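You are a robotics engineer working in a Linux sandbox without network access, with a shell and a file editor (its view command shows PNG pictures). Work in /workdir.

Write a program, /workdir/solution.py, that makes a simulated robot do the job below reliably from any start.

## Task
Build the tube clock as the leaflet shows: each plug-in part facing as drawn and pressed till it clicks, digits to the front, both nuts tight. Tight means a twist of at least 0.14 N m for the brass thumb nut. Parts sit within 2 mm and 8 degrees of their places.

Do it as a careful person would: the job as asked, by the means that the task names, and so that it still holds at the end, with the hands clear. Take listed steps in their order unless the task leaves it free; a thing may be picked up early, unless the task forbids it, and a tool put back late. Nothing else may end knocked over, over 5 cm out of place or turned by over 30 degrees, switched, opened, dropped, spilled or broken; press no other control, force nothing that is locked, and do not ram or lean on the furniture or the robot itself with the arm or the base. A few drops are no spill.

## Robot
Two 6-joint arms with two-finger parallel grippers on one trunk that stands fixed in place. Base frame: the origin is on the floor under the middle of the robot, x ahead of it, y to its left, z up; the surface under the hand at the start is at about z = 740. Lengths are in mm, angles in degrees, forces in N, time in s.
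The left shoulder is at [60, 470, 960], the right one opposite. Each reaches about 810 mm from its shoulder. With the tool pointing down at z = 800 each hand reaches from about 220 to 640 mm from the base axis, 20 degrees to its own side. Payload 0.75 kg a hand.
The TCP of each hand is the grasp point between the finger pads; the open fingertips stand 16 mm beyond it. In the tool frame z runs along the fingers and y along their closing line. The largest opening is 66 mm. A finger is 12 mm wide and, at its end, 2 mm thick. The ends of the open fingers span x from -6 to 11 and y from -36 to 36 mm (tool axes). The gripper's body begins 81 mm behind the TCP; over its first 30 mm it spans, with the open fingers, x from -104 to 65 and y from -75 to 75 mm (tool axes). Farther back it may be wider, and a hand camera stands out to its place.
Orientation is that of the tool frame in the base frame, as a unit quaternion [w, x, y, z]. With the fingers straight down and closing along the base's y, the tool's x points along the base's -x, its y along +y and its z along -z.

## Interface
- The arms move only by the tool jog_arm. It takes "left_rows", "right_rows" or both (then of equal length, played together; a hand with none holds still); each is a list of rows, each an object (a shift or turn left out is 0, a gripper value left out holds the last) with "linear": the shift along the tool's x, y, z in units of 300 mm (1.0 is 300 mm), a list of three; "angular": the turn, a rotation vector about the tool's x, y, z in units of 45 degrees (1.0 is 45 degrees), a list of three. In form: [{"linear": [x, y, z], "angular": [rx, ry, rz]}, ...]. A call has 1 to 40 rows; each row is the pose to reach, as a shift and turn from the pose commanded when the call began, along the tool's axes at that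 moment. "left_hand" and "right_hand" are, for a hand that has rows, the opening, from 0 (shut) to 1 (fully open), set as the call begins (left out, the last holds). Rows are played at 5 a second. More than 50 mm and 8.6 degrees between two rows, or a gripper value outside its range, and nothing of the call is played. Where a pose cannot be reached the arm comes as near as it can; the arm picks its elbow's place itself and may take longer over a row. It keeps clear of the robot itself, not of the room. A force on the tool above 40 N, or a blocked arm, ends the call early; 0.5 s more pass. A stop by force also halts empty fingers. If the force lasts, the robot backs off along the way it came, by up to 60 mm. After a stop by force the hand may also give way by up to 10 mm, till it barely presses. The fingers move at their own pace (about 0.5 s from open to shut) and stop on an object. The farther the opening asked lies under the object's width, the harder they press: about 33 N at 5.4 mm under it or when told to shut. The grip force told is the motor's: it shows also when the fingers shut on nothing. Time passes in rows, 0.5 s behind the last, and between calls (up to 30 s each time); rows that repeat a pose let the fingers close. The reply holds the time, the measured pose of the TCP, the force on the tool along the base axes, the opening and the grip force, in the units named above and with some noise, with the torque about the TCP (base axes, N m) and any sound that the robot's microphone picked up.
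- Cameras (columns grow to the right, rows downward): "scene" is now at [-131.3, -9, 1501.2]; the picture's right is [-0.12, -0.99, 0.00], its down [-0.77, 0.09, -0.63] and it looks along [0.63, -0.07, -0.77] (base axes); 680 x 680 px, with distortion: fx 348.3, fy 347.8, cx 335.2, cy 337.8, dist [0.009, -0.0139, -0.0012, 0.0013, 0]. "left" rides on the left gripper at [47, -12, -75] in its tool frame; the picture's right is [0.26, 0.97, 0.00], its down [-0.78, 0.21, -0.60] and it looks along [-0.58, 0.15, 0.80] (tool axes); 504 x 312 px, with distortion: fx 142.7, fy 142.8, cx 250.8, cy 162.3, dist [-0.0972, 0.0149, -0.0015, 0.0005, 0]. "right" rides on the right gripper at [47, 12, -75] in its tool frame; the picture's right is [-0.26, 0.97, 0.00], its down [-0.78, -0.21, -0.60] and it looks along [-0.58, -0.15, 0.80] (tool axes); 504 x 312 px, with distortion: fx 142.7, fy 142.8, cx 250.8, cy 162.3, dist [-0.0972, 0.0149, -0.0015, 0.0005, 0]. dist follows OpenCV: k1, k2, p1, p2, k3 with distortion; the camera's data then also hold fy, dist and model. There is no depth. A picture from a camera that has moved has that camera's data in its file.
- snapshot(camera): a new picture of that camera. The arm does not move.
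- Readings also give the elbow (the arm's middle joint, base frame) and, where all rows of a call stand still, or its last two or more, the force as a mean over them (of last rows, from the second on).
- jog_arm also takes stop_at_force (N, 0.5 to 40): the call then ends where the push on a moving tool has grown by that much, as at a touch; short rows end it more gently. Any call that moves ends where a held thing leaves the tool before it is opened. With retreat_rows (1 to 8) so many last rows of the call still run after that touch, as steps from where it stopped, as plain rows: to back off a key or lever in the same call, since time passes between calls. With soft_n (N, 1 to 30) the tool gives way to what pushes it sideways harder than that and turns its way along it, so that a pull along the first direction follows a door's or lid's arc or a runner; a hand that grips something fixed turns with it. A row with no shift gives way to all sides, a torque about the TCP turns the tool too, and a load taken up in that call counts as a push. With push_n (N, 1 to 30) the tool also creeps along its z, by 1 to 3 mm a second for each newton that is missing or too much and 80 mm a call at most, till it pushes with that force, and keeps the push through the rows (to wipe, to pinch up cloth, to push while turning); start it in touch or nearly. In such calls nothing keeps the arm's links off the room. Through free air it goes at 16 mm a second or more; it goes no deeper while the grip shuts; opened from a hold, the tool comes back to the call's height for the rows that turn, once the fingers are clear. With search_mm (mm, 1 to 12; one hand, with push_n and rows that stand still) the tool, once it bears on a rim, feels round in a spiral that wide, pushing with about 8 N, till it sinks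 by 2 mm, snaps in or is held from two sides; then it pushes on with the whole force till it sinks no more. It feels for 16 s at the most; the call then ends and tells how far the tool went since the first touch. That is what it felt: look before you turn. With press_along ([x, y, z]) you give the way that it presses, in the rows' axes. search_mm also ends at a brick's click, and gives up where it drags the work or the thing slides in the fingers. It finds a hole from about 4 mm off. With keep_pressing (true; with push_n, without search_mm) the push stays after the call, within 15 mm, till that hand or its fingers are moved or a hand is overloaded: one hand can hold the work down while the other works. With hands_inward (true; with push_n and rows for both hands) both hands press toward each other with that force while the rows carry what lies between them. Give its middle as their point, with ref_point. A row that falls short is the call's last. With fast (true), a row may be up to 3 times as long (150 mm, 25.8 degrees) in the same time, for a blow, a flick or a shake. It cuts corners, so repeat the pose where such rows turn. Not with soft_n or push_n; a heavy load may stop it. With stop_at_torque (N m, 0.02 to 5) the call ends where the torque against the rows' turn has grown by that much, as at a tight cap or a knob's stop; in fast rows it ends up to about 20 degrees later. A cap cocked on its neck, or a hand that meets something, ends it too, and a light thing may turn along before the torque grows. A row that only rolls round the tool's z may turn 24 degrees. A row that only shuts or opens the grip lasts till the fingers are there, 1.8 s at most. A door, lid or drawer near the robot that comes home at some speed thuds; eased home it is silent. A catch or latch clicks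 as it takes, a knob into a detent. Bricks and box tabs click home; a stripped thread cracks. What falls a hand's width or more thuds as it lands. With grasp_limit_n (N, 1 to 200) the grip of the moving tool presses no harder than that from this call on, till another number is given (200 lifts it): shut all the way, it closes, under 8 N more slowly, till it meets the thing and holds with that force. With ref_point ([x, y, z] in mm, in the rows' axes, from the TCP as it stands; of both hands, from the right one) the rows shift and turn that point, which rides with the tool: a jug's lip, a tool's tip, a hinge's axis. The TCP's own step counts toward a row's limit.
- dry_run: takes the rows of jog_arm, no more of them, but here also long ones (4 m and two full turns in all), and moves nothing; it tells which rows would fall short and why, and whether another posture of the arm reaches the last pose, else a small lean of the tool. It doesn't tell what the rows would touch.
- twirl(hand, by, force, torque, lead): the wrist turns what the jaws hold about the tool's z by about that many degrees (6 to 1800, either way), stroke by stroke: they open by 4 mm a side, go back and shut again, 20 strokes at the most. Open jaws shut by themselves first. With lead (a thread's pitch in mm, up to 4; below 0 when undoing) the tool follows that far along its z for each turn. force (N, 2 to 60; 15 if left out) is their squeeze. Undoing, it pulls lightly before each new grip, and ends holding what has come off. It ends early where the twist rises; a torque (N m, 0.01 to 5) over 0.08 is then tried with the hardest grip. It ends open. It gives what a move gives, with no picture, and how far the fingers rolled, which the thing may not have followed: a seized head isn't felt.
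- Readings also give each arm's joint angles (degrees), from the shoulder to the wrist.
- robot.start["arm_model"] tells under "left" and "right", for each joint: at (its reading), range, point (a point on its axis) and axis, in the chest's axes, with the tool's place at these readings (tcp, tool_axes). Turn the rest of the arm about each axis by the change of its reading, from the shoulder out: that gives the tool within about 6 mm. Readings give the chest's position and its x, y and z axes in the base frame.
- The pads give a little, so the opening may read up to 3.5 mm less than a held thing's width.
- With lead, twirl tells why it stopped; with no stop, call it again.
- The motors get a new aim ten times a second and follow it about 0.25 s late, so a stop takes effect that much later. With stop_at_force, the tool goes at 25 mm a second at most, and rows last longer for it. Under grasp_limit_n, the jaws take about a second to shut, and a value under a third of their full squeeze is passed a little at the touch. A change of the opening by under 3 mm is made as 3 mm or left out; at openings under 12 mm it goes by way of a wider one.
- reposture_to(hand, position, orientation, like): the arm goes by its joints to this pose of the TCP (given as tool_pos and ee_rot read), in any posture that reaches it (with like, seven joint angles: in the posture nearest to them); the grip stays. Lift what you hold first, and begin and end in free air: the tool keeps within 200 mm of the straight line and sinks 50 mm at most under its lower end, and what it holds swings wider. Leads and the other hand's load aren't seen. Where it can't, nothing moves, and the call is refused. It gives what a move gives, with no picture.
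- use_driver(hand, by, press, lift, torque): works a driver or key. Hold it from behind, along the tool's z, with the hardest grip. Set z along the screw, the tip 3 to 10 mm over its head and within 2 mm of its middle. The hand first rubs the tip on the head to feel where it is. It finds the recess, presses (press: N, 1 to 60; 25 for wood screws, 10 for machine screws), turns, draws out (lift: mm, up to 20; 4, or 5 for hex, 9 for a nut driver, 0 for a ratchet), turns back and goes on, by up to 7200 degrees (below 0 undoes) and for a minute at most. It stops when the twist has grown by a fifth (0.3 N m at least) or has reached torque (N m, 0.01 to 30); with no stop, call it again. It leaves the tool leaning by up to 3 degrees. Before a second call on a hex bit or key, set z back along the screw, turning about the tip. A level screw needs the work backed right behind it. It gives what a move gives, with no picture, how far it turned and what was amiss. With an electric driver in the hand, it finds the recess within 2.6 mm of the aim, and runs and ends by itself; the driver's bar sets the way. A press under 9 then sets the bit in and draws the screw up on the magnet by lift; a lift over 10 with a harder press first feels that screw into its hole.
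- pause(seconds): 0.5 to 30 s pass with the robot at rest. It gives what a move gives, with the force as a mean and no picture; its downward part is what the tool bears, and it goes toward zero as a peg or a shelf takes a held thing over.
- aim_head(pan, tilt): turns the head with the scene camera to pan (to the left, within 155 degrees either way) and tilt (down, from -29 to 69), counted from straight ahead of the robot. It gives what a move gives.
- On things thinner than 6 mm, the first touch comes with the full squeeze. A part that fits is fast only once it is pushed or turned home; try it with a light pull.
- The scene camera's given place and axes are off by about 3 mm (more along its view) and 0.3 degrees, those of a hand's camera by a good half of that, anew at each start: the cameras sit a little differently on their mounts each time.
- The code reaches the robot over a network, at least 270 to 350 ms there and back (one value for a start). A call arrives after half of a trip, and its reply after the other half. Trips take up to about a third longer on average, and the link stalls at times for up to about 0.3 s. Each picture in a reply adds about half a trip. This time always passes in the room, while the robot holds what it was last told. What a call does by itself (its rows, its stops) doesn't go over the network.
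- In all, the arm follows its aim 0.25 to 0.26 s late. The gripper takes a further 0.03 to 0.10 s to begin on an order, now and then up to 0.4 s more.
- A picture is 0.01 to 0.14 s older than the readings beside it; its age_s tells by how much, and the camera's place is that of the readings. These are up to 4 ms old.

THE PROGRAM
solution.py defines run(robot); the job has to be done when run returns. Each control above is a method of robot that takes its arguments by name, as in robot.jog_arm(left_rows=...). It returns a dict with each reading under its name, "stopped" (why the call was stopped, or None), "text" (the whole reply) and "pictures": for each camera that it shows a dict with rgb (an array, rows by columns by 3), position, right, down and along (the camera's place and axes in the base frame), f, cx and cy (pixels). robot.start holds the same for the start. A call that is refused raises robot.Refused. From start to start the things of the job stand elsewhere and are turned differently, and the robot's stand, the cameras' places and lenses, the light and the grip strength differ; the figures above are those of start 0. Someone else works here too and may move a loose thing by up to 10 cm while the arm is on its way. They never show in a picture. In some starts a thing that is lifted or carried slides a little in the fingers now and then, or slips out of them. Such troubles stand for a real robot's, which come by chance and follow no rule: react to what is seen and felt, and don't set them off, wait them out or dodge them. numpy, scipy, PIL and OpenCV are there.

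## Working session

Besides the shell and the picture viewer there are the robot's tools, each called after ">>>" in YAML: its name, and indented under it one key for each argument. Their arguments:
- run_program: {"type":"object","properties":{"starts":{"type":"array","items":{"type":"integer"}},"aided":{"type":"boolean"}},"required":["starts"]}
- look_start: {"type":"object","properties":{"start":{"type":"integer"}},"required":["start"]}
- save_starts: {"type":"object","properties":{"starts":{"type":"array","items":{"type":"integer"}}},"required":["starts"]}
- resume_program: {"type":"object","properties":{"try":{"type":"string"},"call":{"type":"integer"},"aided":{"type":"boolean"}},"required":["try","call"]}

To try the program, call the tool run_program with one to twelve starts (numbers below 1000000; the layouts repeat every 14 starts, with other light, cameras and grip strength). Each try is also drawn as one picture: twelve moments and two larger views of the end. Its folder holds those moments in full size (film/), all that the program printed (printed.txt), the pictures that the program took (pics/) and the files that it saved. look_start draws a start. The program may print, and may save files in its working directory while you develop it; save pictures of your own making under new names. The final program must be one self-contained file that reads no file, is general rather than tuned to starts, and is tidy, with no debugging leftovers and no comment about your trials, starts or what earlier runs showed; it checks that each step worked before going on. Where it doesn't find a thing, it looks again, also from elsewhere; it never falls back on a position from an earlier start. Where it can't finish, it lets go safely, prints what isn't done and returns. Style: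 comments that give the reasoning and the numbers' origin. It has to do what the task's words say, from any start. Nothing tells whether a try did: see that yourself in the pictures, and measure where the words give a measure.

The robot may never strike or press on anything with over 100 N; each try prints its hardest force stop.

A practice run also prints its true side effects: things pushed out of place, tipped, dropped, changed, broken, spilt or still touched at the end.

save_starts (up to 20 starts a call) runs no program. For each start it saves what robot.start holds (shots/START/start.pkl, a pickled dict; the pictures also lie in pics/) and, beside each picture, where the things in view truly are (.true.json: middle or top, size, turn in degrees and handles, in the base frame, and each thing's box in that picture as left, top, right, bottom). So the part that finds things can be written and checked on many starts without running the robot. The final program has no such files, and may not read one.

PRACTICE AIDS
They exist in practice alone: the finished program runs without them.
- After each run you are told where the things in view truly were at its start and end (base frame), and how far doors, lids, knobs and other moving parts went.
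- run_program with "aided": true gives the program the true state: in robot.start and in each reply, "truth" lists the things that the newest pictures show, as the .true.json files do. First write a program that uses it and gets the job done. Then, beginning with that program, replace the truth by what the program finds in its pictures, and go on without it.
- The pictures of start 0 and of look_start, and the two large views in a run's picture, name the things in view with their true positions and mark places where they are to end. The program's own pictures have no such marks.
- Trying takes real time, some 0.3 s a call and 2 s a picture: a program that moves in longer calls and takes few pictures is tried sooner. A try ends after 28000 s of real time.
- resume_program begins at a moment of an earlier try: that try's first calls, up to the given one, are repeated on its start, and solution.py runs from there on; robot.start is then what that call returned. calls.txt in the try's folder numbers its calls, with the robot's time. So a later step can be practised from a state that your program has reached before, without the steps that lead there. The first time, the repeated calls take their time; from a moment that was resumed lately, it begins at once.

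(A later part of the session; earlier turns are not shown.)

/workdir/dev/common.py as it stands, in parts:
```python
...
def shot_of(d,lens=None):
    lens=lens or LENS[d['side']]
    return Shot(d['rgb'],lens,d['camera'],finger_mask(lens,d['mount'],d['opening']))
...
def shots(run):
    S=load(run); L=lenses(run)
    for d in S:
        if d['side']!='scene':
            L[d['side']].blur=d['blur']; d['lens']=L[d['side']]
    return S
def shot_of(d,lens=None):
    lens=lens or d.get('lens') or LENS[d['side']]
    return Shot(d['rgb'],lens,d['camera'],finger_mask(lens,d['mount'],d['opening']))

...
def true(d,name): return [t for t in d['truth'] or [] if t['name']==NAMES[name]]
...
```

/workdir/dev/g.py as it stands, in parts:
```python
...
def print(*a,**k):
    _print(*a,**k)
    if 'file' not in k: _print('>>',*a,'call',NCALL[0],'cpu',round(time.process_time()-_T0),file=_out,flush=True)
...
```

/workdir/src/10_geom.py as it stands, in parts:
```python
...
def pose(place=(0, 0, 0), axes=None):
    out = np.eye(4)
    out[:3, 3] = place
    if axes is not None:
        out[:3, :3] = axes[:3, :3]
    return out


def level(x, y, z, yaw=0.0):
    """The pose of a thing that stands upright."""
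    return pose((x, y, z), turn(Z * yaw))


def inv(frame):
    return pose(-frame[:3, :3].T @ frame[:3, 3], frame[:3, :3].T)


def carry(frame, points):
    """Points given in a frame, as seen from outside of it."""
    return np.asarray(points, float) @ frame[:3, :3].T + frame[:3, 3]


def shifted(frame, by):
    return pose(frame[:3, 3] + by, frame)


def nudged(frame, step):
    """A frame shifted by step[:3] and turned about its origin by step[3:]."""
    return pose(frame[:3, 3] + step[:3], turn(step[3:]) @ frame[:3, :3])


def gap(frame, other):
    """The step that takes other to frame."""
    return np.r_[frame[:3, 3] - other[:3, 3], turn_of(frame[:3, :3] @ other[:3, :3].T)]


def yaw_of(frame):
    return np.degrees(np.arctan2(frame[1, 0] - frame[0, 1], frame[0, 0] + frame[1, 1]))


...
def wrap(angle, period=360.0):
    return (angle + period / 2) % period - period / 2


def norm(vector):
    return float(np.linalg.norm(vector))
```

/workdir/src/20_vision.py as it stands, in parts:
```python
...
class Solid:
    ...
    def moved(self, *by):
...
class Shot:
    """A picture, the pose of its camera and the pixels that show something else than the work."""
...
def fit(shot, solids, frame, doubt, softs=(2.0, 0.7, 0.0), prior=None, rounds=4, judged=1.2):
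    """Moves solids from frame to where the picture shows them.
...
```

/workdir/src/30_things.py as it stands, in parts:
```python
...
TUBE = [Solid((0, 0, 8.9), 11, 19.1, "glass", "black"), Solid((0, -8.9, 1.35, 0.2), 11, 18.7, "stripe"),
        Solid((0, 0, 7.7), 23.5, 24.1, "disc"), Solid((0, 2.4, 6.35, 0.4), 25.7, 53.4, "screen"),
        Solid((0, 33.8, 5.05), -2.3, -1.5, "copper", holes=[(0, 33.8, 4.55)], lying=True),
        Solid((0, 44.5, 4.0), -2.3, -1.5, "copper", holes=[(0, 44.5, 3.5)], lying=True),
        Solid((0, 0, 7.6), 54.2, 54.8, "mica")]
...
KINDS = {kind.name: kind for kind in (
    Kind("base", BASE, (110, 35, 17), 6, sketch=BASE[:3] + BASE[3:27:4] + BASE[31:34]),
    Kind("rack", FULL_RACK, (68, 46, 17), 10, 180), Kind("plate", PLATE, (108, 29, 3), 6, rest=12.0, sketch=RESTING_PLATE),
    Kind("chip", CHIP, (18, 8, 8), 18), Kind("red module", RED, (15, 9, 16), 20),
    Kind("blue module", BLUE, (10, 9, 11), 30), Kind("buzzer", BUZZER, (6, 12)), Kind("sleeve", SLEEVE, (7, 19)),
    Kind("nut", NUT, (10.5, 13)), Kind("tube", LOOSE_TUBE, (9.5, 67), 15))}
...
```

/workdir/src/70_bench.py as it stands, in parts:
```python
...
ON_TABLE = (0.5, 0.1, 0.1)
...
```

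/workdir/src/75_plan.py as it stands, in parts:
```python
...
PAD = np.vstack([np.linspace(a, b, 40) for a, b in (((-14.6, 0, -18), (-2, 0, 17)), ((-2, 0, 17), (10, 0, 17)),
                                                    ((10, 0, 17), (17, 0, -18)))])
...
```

```bash
cd /workdir/dev && export OMP_NUM_THREADS=1 && cat > s1.py <<'EOF'
from common import *
import sys
def tool_of(d): return d['camera']@inv(d['mount'])
for run in sys.argv[1:]:
    S=shots(run)
    for i,d in enumerate(S):
        if d['tag']!='see_both' or not d['held'] or d['held'][0] in('plate','base'): continue
        if i and S[i-1]['tag']=='see_both': continue
        name,hold=d['held']; kind=KINDS[name]; d['lens'].blur=d['blur']; sh=shot_of(d); sh=Shot(sh.image,sh.lens,d['mount'],sh.hidden)
        F=tool_of(d)@hold; t=min(true(d,name),key=lambda t:norm(np.array(t['centre'])-F[:3,3]),default=None)
        pad=carry(inv(hold),PAD); top=min(kind.size[-1],62); piv=pose((0,0,(pad[:,2].min()+top)/2))
        solids=[s.moved(*-piv[:3,3]) for s in (TUBE if name=='tube' else kind.solids)]
        out=[]
        for sw in (0,-10,10,-20,20):
            st=nudged(hold@piv,np.array([0,0,0,0,sw,0.]))
            m=fit(sh,solids,st,(0.4 if not sw else 1.5,0.3,2,0.5,3 if not sw else 6,0.5),(2,1,0))
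            g=gap(m.frame,hold@piv); out.append('%.2f(%.1f,%.1f,%.0f)'%(m.score,g[0],g[2],g[4]))
        print(run[-6:],i,name[:4],t and t.get('tilt'),*out,flush=True)
EOF
timeout 550 python s1.py 033_start6 033_start8 033_start1 033_start3 032_start4 032_start2
```

```text
start6 29 chip 0 0.94(0.1,0.5,1) 0.93(0.2,0.3,-0) 0.94(0.2,0.1,3) 0.88(0.3,0.2,-2) 0.85(0.1,0.1,5)
start6 37 red  1 0.89(-0.0,-0.2,1) 0.88(0.1,-0.1,-0) 0.86(-0.1,-0.1,2) 0.80(0.2,0.1,-3) 0.80(-0.2,-0.1,4)
start6 46 blue 1 0.81(-0.0,-0.0,0) 0.80(0.0,0.3,-3) 0.80(-0.2,0.0,4) 0.77(0.1,0.5,-6) 0.78(-0.6,0.1,10)
start6 52 buzz 0 0.90(-0.1,0.5,0) 0.78(-0.1,1.1,-2) 0.91(-0.6,1.4,4) 0.24(0.4,0.3,-14) 0.83(-0.7,2.0,10)
start6 59 slee 0 0.77(0.0,-0.2,-1) 0.76(0.3,-0.2,-3) 0.75(-0.3,-0.1,2) 0.81(-1.4,-0.1,-17) 0.49(-1.3,0.7,12)
start6 66 slee 1 0.98(0.0,0.3,-0) 0.97(0.3,0.3,-2) 0.97(-0.1,0.3,2) 0.85(1.3,-0.3,-9) 0.78(-1.4,1.2,12)
start6 78 slee 1 0.98(0.0,0.0,-0) 0.98(0.2,-0.1,-2) 0.97(-0.2,0.1,2) 0.86(1.3,-0.7,-9) 0.79(-1.3,0.8,11)
start6 101 nut 1 0.88(-0.2,-0.6,-3) 0.92(-0.4,0.2,-7) 0.88(-0.6,0.3,-3) 0.89(-0.3,0.2,-11) 0.35(-1.3,0.7,11)
start6 116 nut 1 0.77(-0.1,-0.4,-3) 0.81(0.4,-0.4,-4) 0.76(-0.6,0.3,-3) 0.71(-0.1,0.3,-8) -0.15(-0.5,-1.3,14)
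start6 139 tube 0 0.65(-0.1,-0.2,-0) 0.65(0.1,0.1,-1) 0.61(-1.4,0.9,4) 0.57(-0.1,0.1,-22) 0.49(-1.4,1.1,17)
start6 148 tube 0 0.75(0.0,-0.3,0) 0.75(0.6,-0.9,-5) 0.72(-0.6,0.1,2) 0.68(-0.7,1.0,-25) 0.34(-0.4,-0.9,13)
start6 157 tube 0 0.78(-0.0,-0.3,0) 0.79(0.3,-0.3,-1) 0.78(-0.9,0.2,2) 0.53(-0.3,0.5,-22) 0.59(-1.2,1.6,15)
start6 166 tube 0 0.79(0.0,-0.3,1) 0.78(0.6,-0.8,-3) 0.70(-0.5,-0.2,4) 0.70(-0.8,1.5,-25) 0.43(-0.6,-0.7,13)
start6 175 tube 0 0.65(-0.0,-0.2,-0) 0.70(0.4,-0.4,-6) 0.48(-0.3,-0.1,8) 0.59(-0.3,1.0,-22) 0.58(-1.0,0.9,12)
start6 184 tube 0 0.75(0.1,-0.3,1) 0.73(0.4,-0.4,-3) 0.73(-0.5,-0.1,2) 0.56(-0.1,-0.2,-16) 0.57(-0.5,0.6,9)
start8 26 chip 0 0.87(-0.2,0.1,-1) 0.85(-0.5,0.8,-3) 0.89(-0.4,0.5,2) 0.82(-0.5,1.1,-6) 0.85(-0.5,-0.4,8)
start8 41 red  0 0.94(0.0,-0.1,0) 0.91(0.2,-0.3,-0) 0.91(-0.0,-0.2,2) 0.82(0.3,-0.1,-2) 0.81(-0.1,-0.3,4)
start8 51 blue 1 0.82(0.1,-0.0,0) 0.81(0.3,-0.2,-2) 0.79(-0.0,-0.2,3) 0.76(0.5,-0.1,-5) 0.75(-0.4,-0.8,15)
start8 57 buzz 0 0.86(-0.0,-0.1,0) 0.79(0.2,-0.1,-3) 0.82(-0.4,0.3,4) 0.60(0.0,0.5,-7) 0.71(-0.5,0.5,8)
start8 67 slee 1 0.89(0.0,-0.1,-1) 0.87(0.3,-0.0,-2) 0.87(-0.1,-0.1,1) 0.81(-1.4,-0.2,-16) 0.47(-1.2,0.9,9)
start8 77 slee 1 0.81(0.0,-0.1,-1) 0.72(-1.7,0.1,-15) 0.80(-0.1,-0.1,1) 0.70(-2.3,0.0,-24) 0.74(-0.5,0.2,14)
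start8 95 nut 0 0.77(-0.1,-0.4,-2) 0.86(-0.2,-0.0,-6) 0.58(-0.6,0.2,0) 0.73(0.1,-0.1,-8) -0.14(-0.9,-1.1,15)
start8 110 nut 1 0.80(-0.1,-0.7,-3) 0.86(-0.0,-0.3,-7) 0.80(-0.3,-0.3,-3) 0.79(0.0,-0.3,-10) 0.15(-0.5,-1.1,15)
start8 138 tube 0 0.64(-0.1,0.0,-0) 0.65(0.4,-0.1,-1) 0.61(-0.6,0.4,14) 0.59(0.0,0.5,-25) 0.60(-1.1,0.3,15)
start8 147 tube 0 0.72(-0.1,-0.1,-0) 0.61(0.1,0.1,-2) 0.51(-0.1,0.5,4) 0.51(-2.3,3.1,-25) 0.40(-0.5,4.7,12)
start8 156 tube 0 0.71(0.0,-0.2,-0) 0.72(0.5,-0.4,-2) 0.48(0.5,-0.9,4) 0.42(-1.2,1.9,-24) 0.32(0.1,1.6,11)
start8 165 tube 0 0.65(0.0,-0.2,-0) 0.65(0.3,-0.3,-2) 0.56(0.2,-0.5,3) 0.47(-1.8,2.7,-25) 0.34(-0.9,0.3,14)
start8 174 tube 1 0.68(-0.0,0.1,-1) 0.57(-0.3,0.9,-5) 0.66(-0.3,0.2,0) 0.48(-1.0,2.1,-16) 0.50(-1.0,6.8,13)
start8 183 tube 0 0.77(0.0,-0.1,-0) 0.75(0.3,-0.0,-2) 0.75(-0.3,-0.1,1) 0.50(-0.0,0.9,-13) 0.25(0.3,1.0,8)
start1 26 chip 0 0.77(-0.2,0.0,-0) 0.74(-0.4,0.8,-2) 0.84(-0.7,0.2,3) 0.59(-0.2,1.0,-7) 0.81(-0.7,-0.3,7)
start1 34 red  0 0.88(0.2,-0.9,0) 0.87(0.6,-1.4,-1) 0.86(0.6,-1.7,3) 0.84(0.3,-0.8,-3) 0.84(0.6,-1.6,5)
start1 45 blue 0 0.55(-0.1,-0.1,2) 0.51(-0.1,0.2,-1) 0.55(-0.4,0.2,5) 0.36(0.3,0.2,-13) 0.46(0.3,-0.4,16)
start1 64 buzz 1 0.91(-0.1,0.2,0) 0.85(-0.1,0.9,-2) 0.88(-0.5,0.8,3) 0.50(0.2,0.8,-8) 0.74(-0.7,0.9,7)
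start1 70 slee 0 0.66(0.1,-0.2,-1) 0.65(0.3,-0.2,-4) 0.64(-0.0,-0.4,1) 0.63(-1.6,-0.7,-21) 0.36(-1.3,0.3,9)
start1 77 slee 0 0.96(0.1,-0.1,-0) 0.95(0.3,-0.3,-2) 0.95(0.1,-0.3,1) 0.79(2.6,-0.3,-15) 0.69(-1.2,0.9,11)
start1 100 nut 1 0.83(-0.0,-0.7,-3) 0.87(0.2,-0.7,-6) 0.82(-0.1,-0.5,-2) 0.84(0.2,-0.6,-10) 0.47(-0.5,0.1,8)
start1 115 nut 1 0.81(-0.3,-0.6,-2) 0.83(-0.4,-0.1,-6) 0.78(-1.1,0.7,-2) 0.76(-0.4,0.3,-8) 0.20(-1.0,-1.4,14)
start1 137 tube 1 0.65(-0.0,0.0,-0) 0.65(0.3,-0.0,-1) 0.56(0.4,-0.7,4) 0.38(-0.9,1.4,-22) 0.60(-0.9,4.0,15)
start1 146 tube 0 0.66(0.1,0.1,0) 0.68(0.8,-0.4,-2) 0.40(1.0,-1.4,6) 0.48(-1.3,2.1,-26) 0.47(0.1,-0.8,11)
start1 155 tube 1 0.67(0.0,-0.2,-0) 0.66(0.5,-0.4,-2) 0.67(-0.1,-0.2,0) 0.42(-1.3,2.2,-23) 0.27(-0.2,-0.3,11)
start1 164 tube 0 0.68(0.0,-0.1,-0) 0.68(0.6,-0.4,-2) 0.64(-0.3,-0.0,1) 0.44(0.2,0.4,-23) 0.21(0.5,-1.2,15)
start1 173 tube 0 0.76(-0.0,-0.2,-0) 0.75(0.3,-0.1,-2) 0.74(-0.9,0.5,2) 0.52(1.1,-1.3,-17) 0.35(0.3,3.8,14)
start1 182 tube 0 0.66(0.0,-0.3,-1) 0.66(0.5,-0.4,-2) 0.64(-1.0,0.6,4) 0.35(-0.2,1.5,-18) 0.54(-0.6,-0.1,8)
start1 191 tube 0 0.70(0.0,-0.6,0) 0.70(1.0,-1.4,-2) 0.60(-0.0,-0.9,5) 0.44(0.6,0.4,-14) 0.34(-0.1,-1.7,13)
start1 200 tube 0 0.72(-0.0,-0.1,-0) 0.75(0.2,0.1,-1) 0.68(-1.2,0.8,2) 0.47(0.1,0.9,-18) 0.36(-0.3,-0.6,11)
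start3 26 chip 1 0.89(-0.0,-0.2,1) 0.90(-0.0,-0.0,0) 0.88(-0.3,-0.2,5) 0.89(-0.1,0.2,-2) 0.86(-0.4,-0.2,7)
start3 41 red  1 0.88(0.0,-0.3,0) 0.87(0.3,-0.4,-1) 0.85(-0.0,-0.4,2) 0.80(0.4,-0.3,-4) 0.79(-0.2,-0.3,4)
start3 49 blue 3 0.77(0.0,-0.2,-0) 0.76(0.2,-0.2,-4) 0.77(-0.1,-0.2,6) 0.73(0.4,-0.1,-7) 0.75(-0.2,-0.5,12)
start3 58 buzz 0 0.98(-0.1,-0.0,-0) 0.95(-0.3,-0.1,-7) 0.94(-0.2,0.2,4) 0.94(-0.8,-0.4,-16) 0.93(0.0,0.4,10)
start3 64 slee 0 0.86(-0.0,0.1,-0) 0.85(0.1,0.3,-2) 0.84(-0.4,0.5,2) 0.84(-0.8,0.9,-12) 0.79(-0.7,0.9,4)
start3 71 slee 1 0.96(-0.0,-0.1,-0) 0.97(0.1,0.1,-2) 0.94(-0.4,0.3,2) 0.90(0.9,-0.0,-7) 0.81(-1.2,0.8,8)
start3 94 nut 2 0.89(-0.1,-0.6,-2) 0.93(-0.1,-0.0,-6) 0.88(-0.3,-0.2,-2) 0.88(0.1,-0.2,-12) 0.51(-0.8,-0.1,11)
start3 110 nut 1 0.80(-0.2,0.2,-3) 0.87(-0.3,1.0,-6) 0.81(-0.7,1.1,-4) 0.79(-0.2,1.0,-8) 0.11(0.0,1.7,19)
start3 132 tube 1 0.80(-0.1,0.1,-0) 0.74(-0.1,0.6,-1) 0.80(-0.6,0.4,1) 0.56(-0.2,1.3,-20) 0.51(-0.7,5.0,14)
start3 141 tube 0 0.83(-0.0,-0.1,-0) 0.83(0.2,0.1,-1) 0.82(-0.6,0.1,1) 0.62(0.0,1.1,-12) 0.51(-0.3,0.4,10)
start3 150 tube 1 0.65(-0.1,0.2,-0) 0.65(-0.2,0.7,-0) 0.65(-1.1,0.8,2) 0.53(-0.7,1.7,-23) 0.40(-1.6,3.0,14)
start3 159 tube 1 0.79(-0.1,0.2,-0) 0.78(0.1,0.3,-1) 0.79(-0.6,0.5,2) 0.41(0.7,-0.3,-18) 0.43(-1.0,3.2,13)
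start3 168 tube 0 0.81(-0.0,0.1,0) 0.81(0.3,0.1,-1) 0.76(-0.5,0.3,2) 0.60(0.4,1.0,-12) 0.43(-0.2,0.6,14)
start3 177 tube 0 0.73(-0.0,1.5,-0) 0.76(0.5,1.3,-1) 0.53(-0.2,1.6,7) 0.73(-0.0,1.9,-23) 0.62(-0.5,1.8,12)
start4 26 chip 1 0.43(-0.6,-0.1,-5) 0.49(-1.3,2.2,-11) 0.72(-1.4,2.7,-4) 0.39(-0.9,1.9,-16) 0.70(-1.0,1.7,2)
start4 31 red  1 0.74(0.2,2.0,2) 0.73(0.7,1.0,-0) 0.76(1.7,1.2,16) 0.60(0.3,0.4,-13) 0.77(1.7,1.2,18)
start4 36 blue 0 0.67(0.3,2.3,3) 0.59(1.4,0.4,-4) 0.67(0.7,0.6,7) 0.52(1.8,0.6,-12) 0.62(0.6,0.5,10)
start4 43 buzz 0 0.89(0.1,1.4,0) 0.79(0.6,0.9,-3) 0.85(0.2,0.6,3) 0.21(1.4,0.2,-12) 0.74(-0.2,1.5,7)
start4 48 slee 1 0.83(-0.0,1.7,-1) 0.85(0.4,1.4,-6) 0.83(-0.3,2.0,1) 0.82(1.4,0.5,-13) 0.81(-1.0,2.7,8)
start4 56 slee 0 0.61(0.2,0.9,-0) 0.59(0.8,0.9,-2) 0.53(0.3,0.2,2) 0.41(-0.4,-0.6,-18) 0.27(-1.0,0.1,11)
start4 71 nut 1 0.87(-0.1,-0.6,-2) 0.88(-0.2,-0.0,-6) 0.88(-0.6,0.2,-1) 0.68(0.5,-0.6,-14) 0.41(-1.5,0.6,13)
start4 88 nut 1 0.84(-0.1,-0.2,-2) 0.84(-0.2,0.3,-5) 0.85(-0.7,0.7,-2) 0.76(-0.2,0.4,-9) 0.36(-1.4,0.4,12)
start2 30 chip 1 0.78(-0.7,-3.3,-1) 0.77(-2.8,-0.4,-3) 0.84(-2.8,-0.5,1) 0.70(-2.5,-0.2,-6) 0.86(-2.8,-1.2,6)
start2 43 red  0 0.75(0.1,-0.5,1) 0.76(0.6,-1.0,1) 0.74(0.5,-1.2,6) 0.68(0.8,-1.1,-3) 0.69(0.7,-1.4,11)
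start2 48 blue 0 0.70(0.1,0.6,1) 0.71(0.3,0.5,-1) 0.69(-0.0,0.3,4) 0.72(0.9,0.8,-9) 0.67(-0.3,0.3,8)
start2 55 buzz 1 0.84(-0.1,0.6,1) 0.74(0.0,0.5,-2) 0.88(-0.9,1.9,6) 0.27(0.7,-0.2,-9) 0.79(-0.9,1.8,10)
start2 62 slee 1 0.97(0.0,-0.6,-0) 0.97(0.3,-0.6,-3) 0.94(-0.3,-0.2,2) 0.87(2.7,0.6,-17) 0.65(-1.7,0.8,13)
start2 69 slee 2 0.98(-0.2,-1.2,-0) 0.98(-0.4,-0.5,-2) 0.97(-0.6,-0.6,1) 0.86(1.3,-1.3,-15) 0.78(-1.8,-0.1,17)
```

```bash
cd /workdir/dev && export OMP_NUM_THREADS=1 && grep -n -A32 "face #18[5-9]" ../runs/033_start1/out.txt | cut -c1-140 | grep -v "   base" | tail -32; cat > t3.py <<'EOF'
from common import *
S=shots('033_start1')
for i in (194,195,196):
    d=S[i]; d['lens'].blur=d['blur']; sh=shot_of(d)
    T=true(d,'digit tube' and 'tube'); t=max(T,key=lambda t:t['centre'][1]); print(i,d['tag'],t['centre'],t['yaw'],t.get('tilt'),t['foot_top_z'])
    F=level(t['centre'][0]-3.5,t['centre'][1]+0.5,745,t['yaw'])
    m=fit(sh,TUBE,F,(3,3,*ON_TABLE,15),(1,0,0)); F=level(*m.frame[:2,3],745,t['yaw']); print('  at',F[:2,3])
    for dx in ((0,0),(1.5,0),(0,1.5),(-1.5,0),(0,-1.5)):
      print('  ',dx,*['%.1f(%.2f)'%(wrap(yaw_of(m.frame)-t['yaw']),m.score) for y in (-20,-10,0,10,20) for m in [fit(sh,TUBE,shifted(F,(*dx,0))@level(0,0,0,y),(1,1,*ON_TABLE,15),(1,0,0))]])
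EOF
timeout 300 python t3.py
```

```text
475:  face #187 0.91 err [-4.2 0.3 0.3] 0.1
476-  plan tube [477.8 60.3] -105.9 left lean 15 roll -0 w 19.0 to [267.8 -114.9] leeway 14.88 11.95
477-   loose #188 tube 0.93 1.0 moved [0.0 0.2 -0.0] err [-4.1 0.6 0.3] 0.1
478-   loose #189 tube 0.89 1.0 moved [0.2 -0.3 -0.0] err [-3.9 0.3 0.3] 0.1
479-   gripped #190 0.78 moved [-1.2 -0.8 0.3 0.3 0.0 1.2] tip 45.59 err [-3.7 -0.3 -0.2] -1.1
480-  took tube open 17.7 grip 29.3 hold [18.9 -0.8 61.8] call 1007
481-   held #191 0.71 moved [0.0 0.0 0.0 0.0 0.0 0.0] err [-3.6 -0.8 -0.3] -1.2 tilt 1
483-   held #192 0.71 moved [0.0 0.0 0.0 0.0 0.0 0.0] err [-3.5 -0.8 -0.8] -1.2 tilt 1
484->> Trying again: the base is not where it was. call 1012 cpu 243
485-== recover call 1012 last shot #192 last score 0.48
486- line 1774, in plug_in  line 1749, in enter  line 1725, in line_up  line 1714, in see_both  line 1433, in see_base
487-survey #193 base err [-3.5 -0.7 0.0] -0.4  rack 
488-== tube call 1029
489-   rack #194 0.79 1.0 err [-3.3 0.1 -0.2] -0.4 z -0.23
490-   rack #195 0.85 1.0 err [-3.4 0.0 0.1] -0.4 z 0.09
491-   rack #196 0.81 1.0 err [-3.1 0.4 0.1] -0.3 z 0.13
492-  face #196 0.92 err [-2.7 0.4 0.2] -10.7
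493-  plan tube [478.3 61.4] -113.71 left lean 10 roll 0 w 19.0 to [267.8 -114.9] leeway 14.3 8.05
494-   loose #197 tube 0.92 1.0 moved [-0.2 -0.3 0.0] err [-2.9 0.1 0.2] -10.7
495-   loose #198 tube 0.88 1.0 moved [0.2 0.1 0.0] err [-2.7 0.2 0.2] -10.7
496-   gripped #199 0.83 moved [-0.9 -0.7 0.1 0.0 -0.0 0.0] tip 44.77 err [-3.4 0.2 -0.5] -10.8 tilt 1
497-  took tube open 17.7 grip 28.9 hold [13.0 -0.7 61.9] call 1053
498-   held #200 0.73 moved [0.0 0.0 0.0 0.0 0.0 0.0] err [-3.2 -0.3 -1.0] -10.4 tilt 1
500-   held #201 0.71 moved [0.0 0.0 0.0 0.0 0.0 0.0] err [-3.3 -0.5 -1.0] -10.6 tilt 1
502-  lined [0.4 0.5 0.4 0.1 -0.1 0.1]
503-  enter True foot -2.04 [0.6 1.3 0.2 -0.2 0.1] err [-3.9 -1.4 -0.6] -10.4 tilt 1
504-   press 9.0 F [-0.2 -1.1 6.5] moved [-1.1 2.1 -5.8] z 18.7
505-   HEARD snap 1067
506-   press 16.0 F [-0.6 2.7 15.7] moved [-0.3 -0.3 -1.1] z 17.5
194 face_tube [481.0, 61.0, 778.0] -103.0 0 [745.0, 812.0]
  at [478.    61.13]
   (0, 0) -2.6(0.92) -0.9(0.92) -0.7(0.92) -0.0(0.92) 9.0(0.89)
   (1.5, 0) -2.4(0.92) -0.8(0.91) -0.6(0.91) 1.0(0.91) 11.4(0.87)
   (0, 1.5) -13.8(0.88) -2.1(0.92) -0.6(0.92) 0.1(0.92) 4.1(0.91)
   (-1.5, 0) -2.5(0.92) -1.6(0.92) -1.2(0.92) -0.5(0.92) 7.8(0.89)
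   (0, -1.5) -2.5(0.92) -1.0(0.92) -0.6(0.92) 2.7(0.91) 9.4(0.88)
195 face_tube [481.0, 61.0, 778.0] -103.0 0 [745.0, 812.0]
  at [478.21  61.13]
   (0, 0) -1.0(0.91) -0.8(0.90) -0.1(0.90) 0.4(0.91) 2.7(0.90)
   (1.5, 0) -1.3(0.90) -0.9(0.90) -0.1(0.90) 0.3(0.90) 1.4(0.90)
   (0, 1.5) -2.1(0.90) -1.1(0.91) -0.6(0.91) 0.0(0.91) 0.3(0.91)
   (-1.5, 0) -1.3(0.91) -0.7(0.91) 0.2(0.91) 0.4(0.91) 1.8(0.91)
   (0, -1.5) -1.0(0.90) -0.8(0.90) -0.2(0.90) 1.2(0.90) 5.0(0.89)
196 face_tube [481.0, 61.0, 778.0] -103.0 0 [745.0, 812.0]
  at [478.53  61.2 ]
   (0, 0) -1.5(0.92) -0.8(0.92) -0.2(0.92) 0.5(0.92) 7.3(0.90)
   (1.5, 0) -2.8(0.92) -0.7(0.92) -0.4(0.92) -0.3(0.92) 1.9(0.92)
   (0, 1.5) -3.0(0.92) -1.0(0.92) -0.0(0.92) 0.3(0.92) 3.9(0.91)
   (-1.5, 0) -1.2(0.92) -0.6(0.92) -0.4(0.92) 1.1(0.92) 12.3(0.88)
   (0, -1.5) -1.3(0.92) -1.1(0.92) -0.3(0.92) 0.8(0.92) 13.6(0.87)
```

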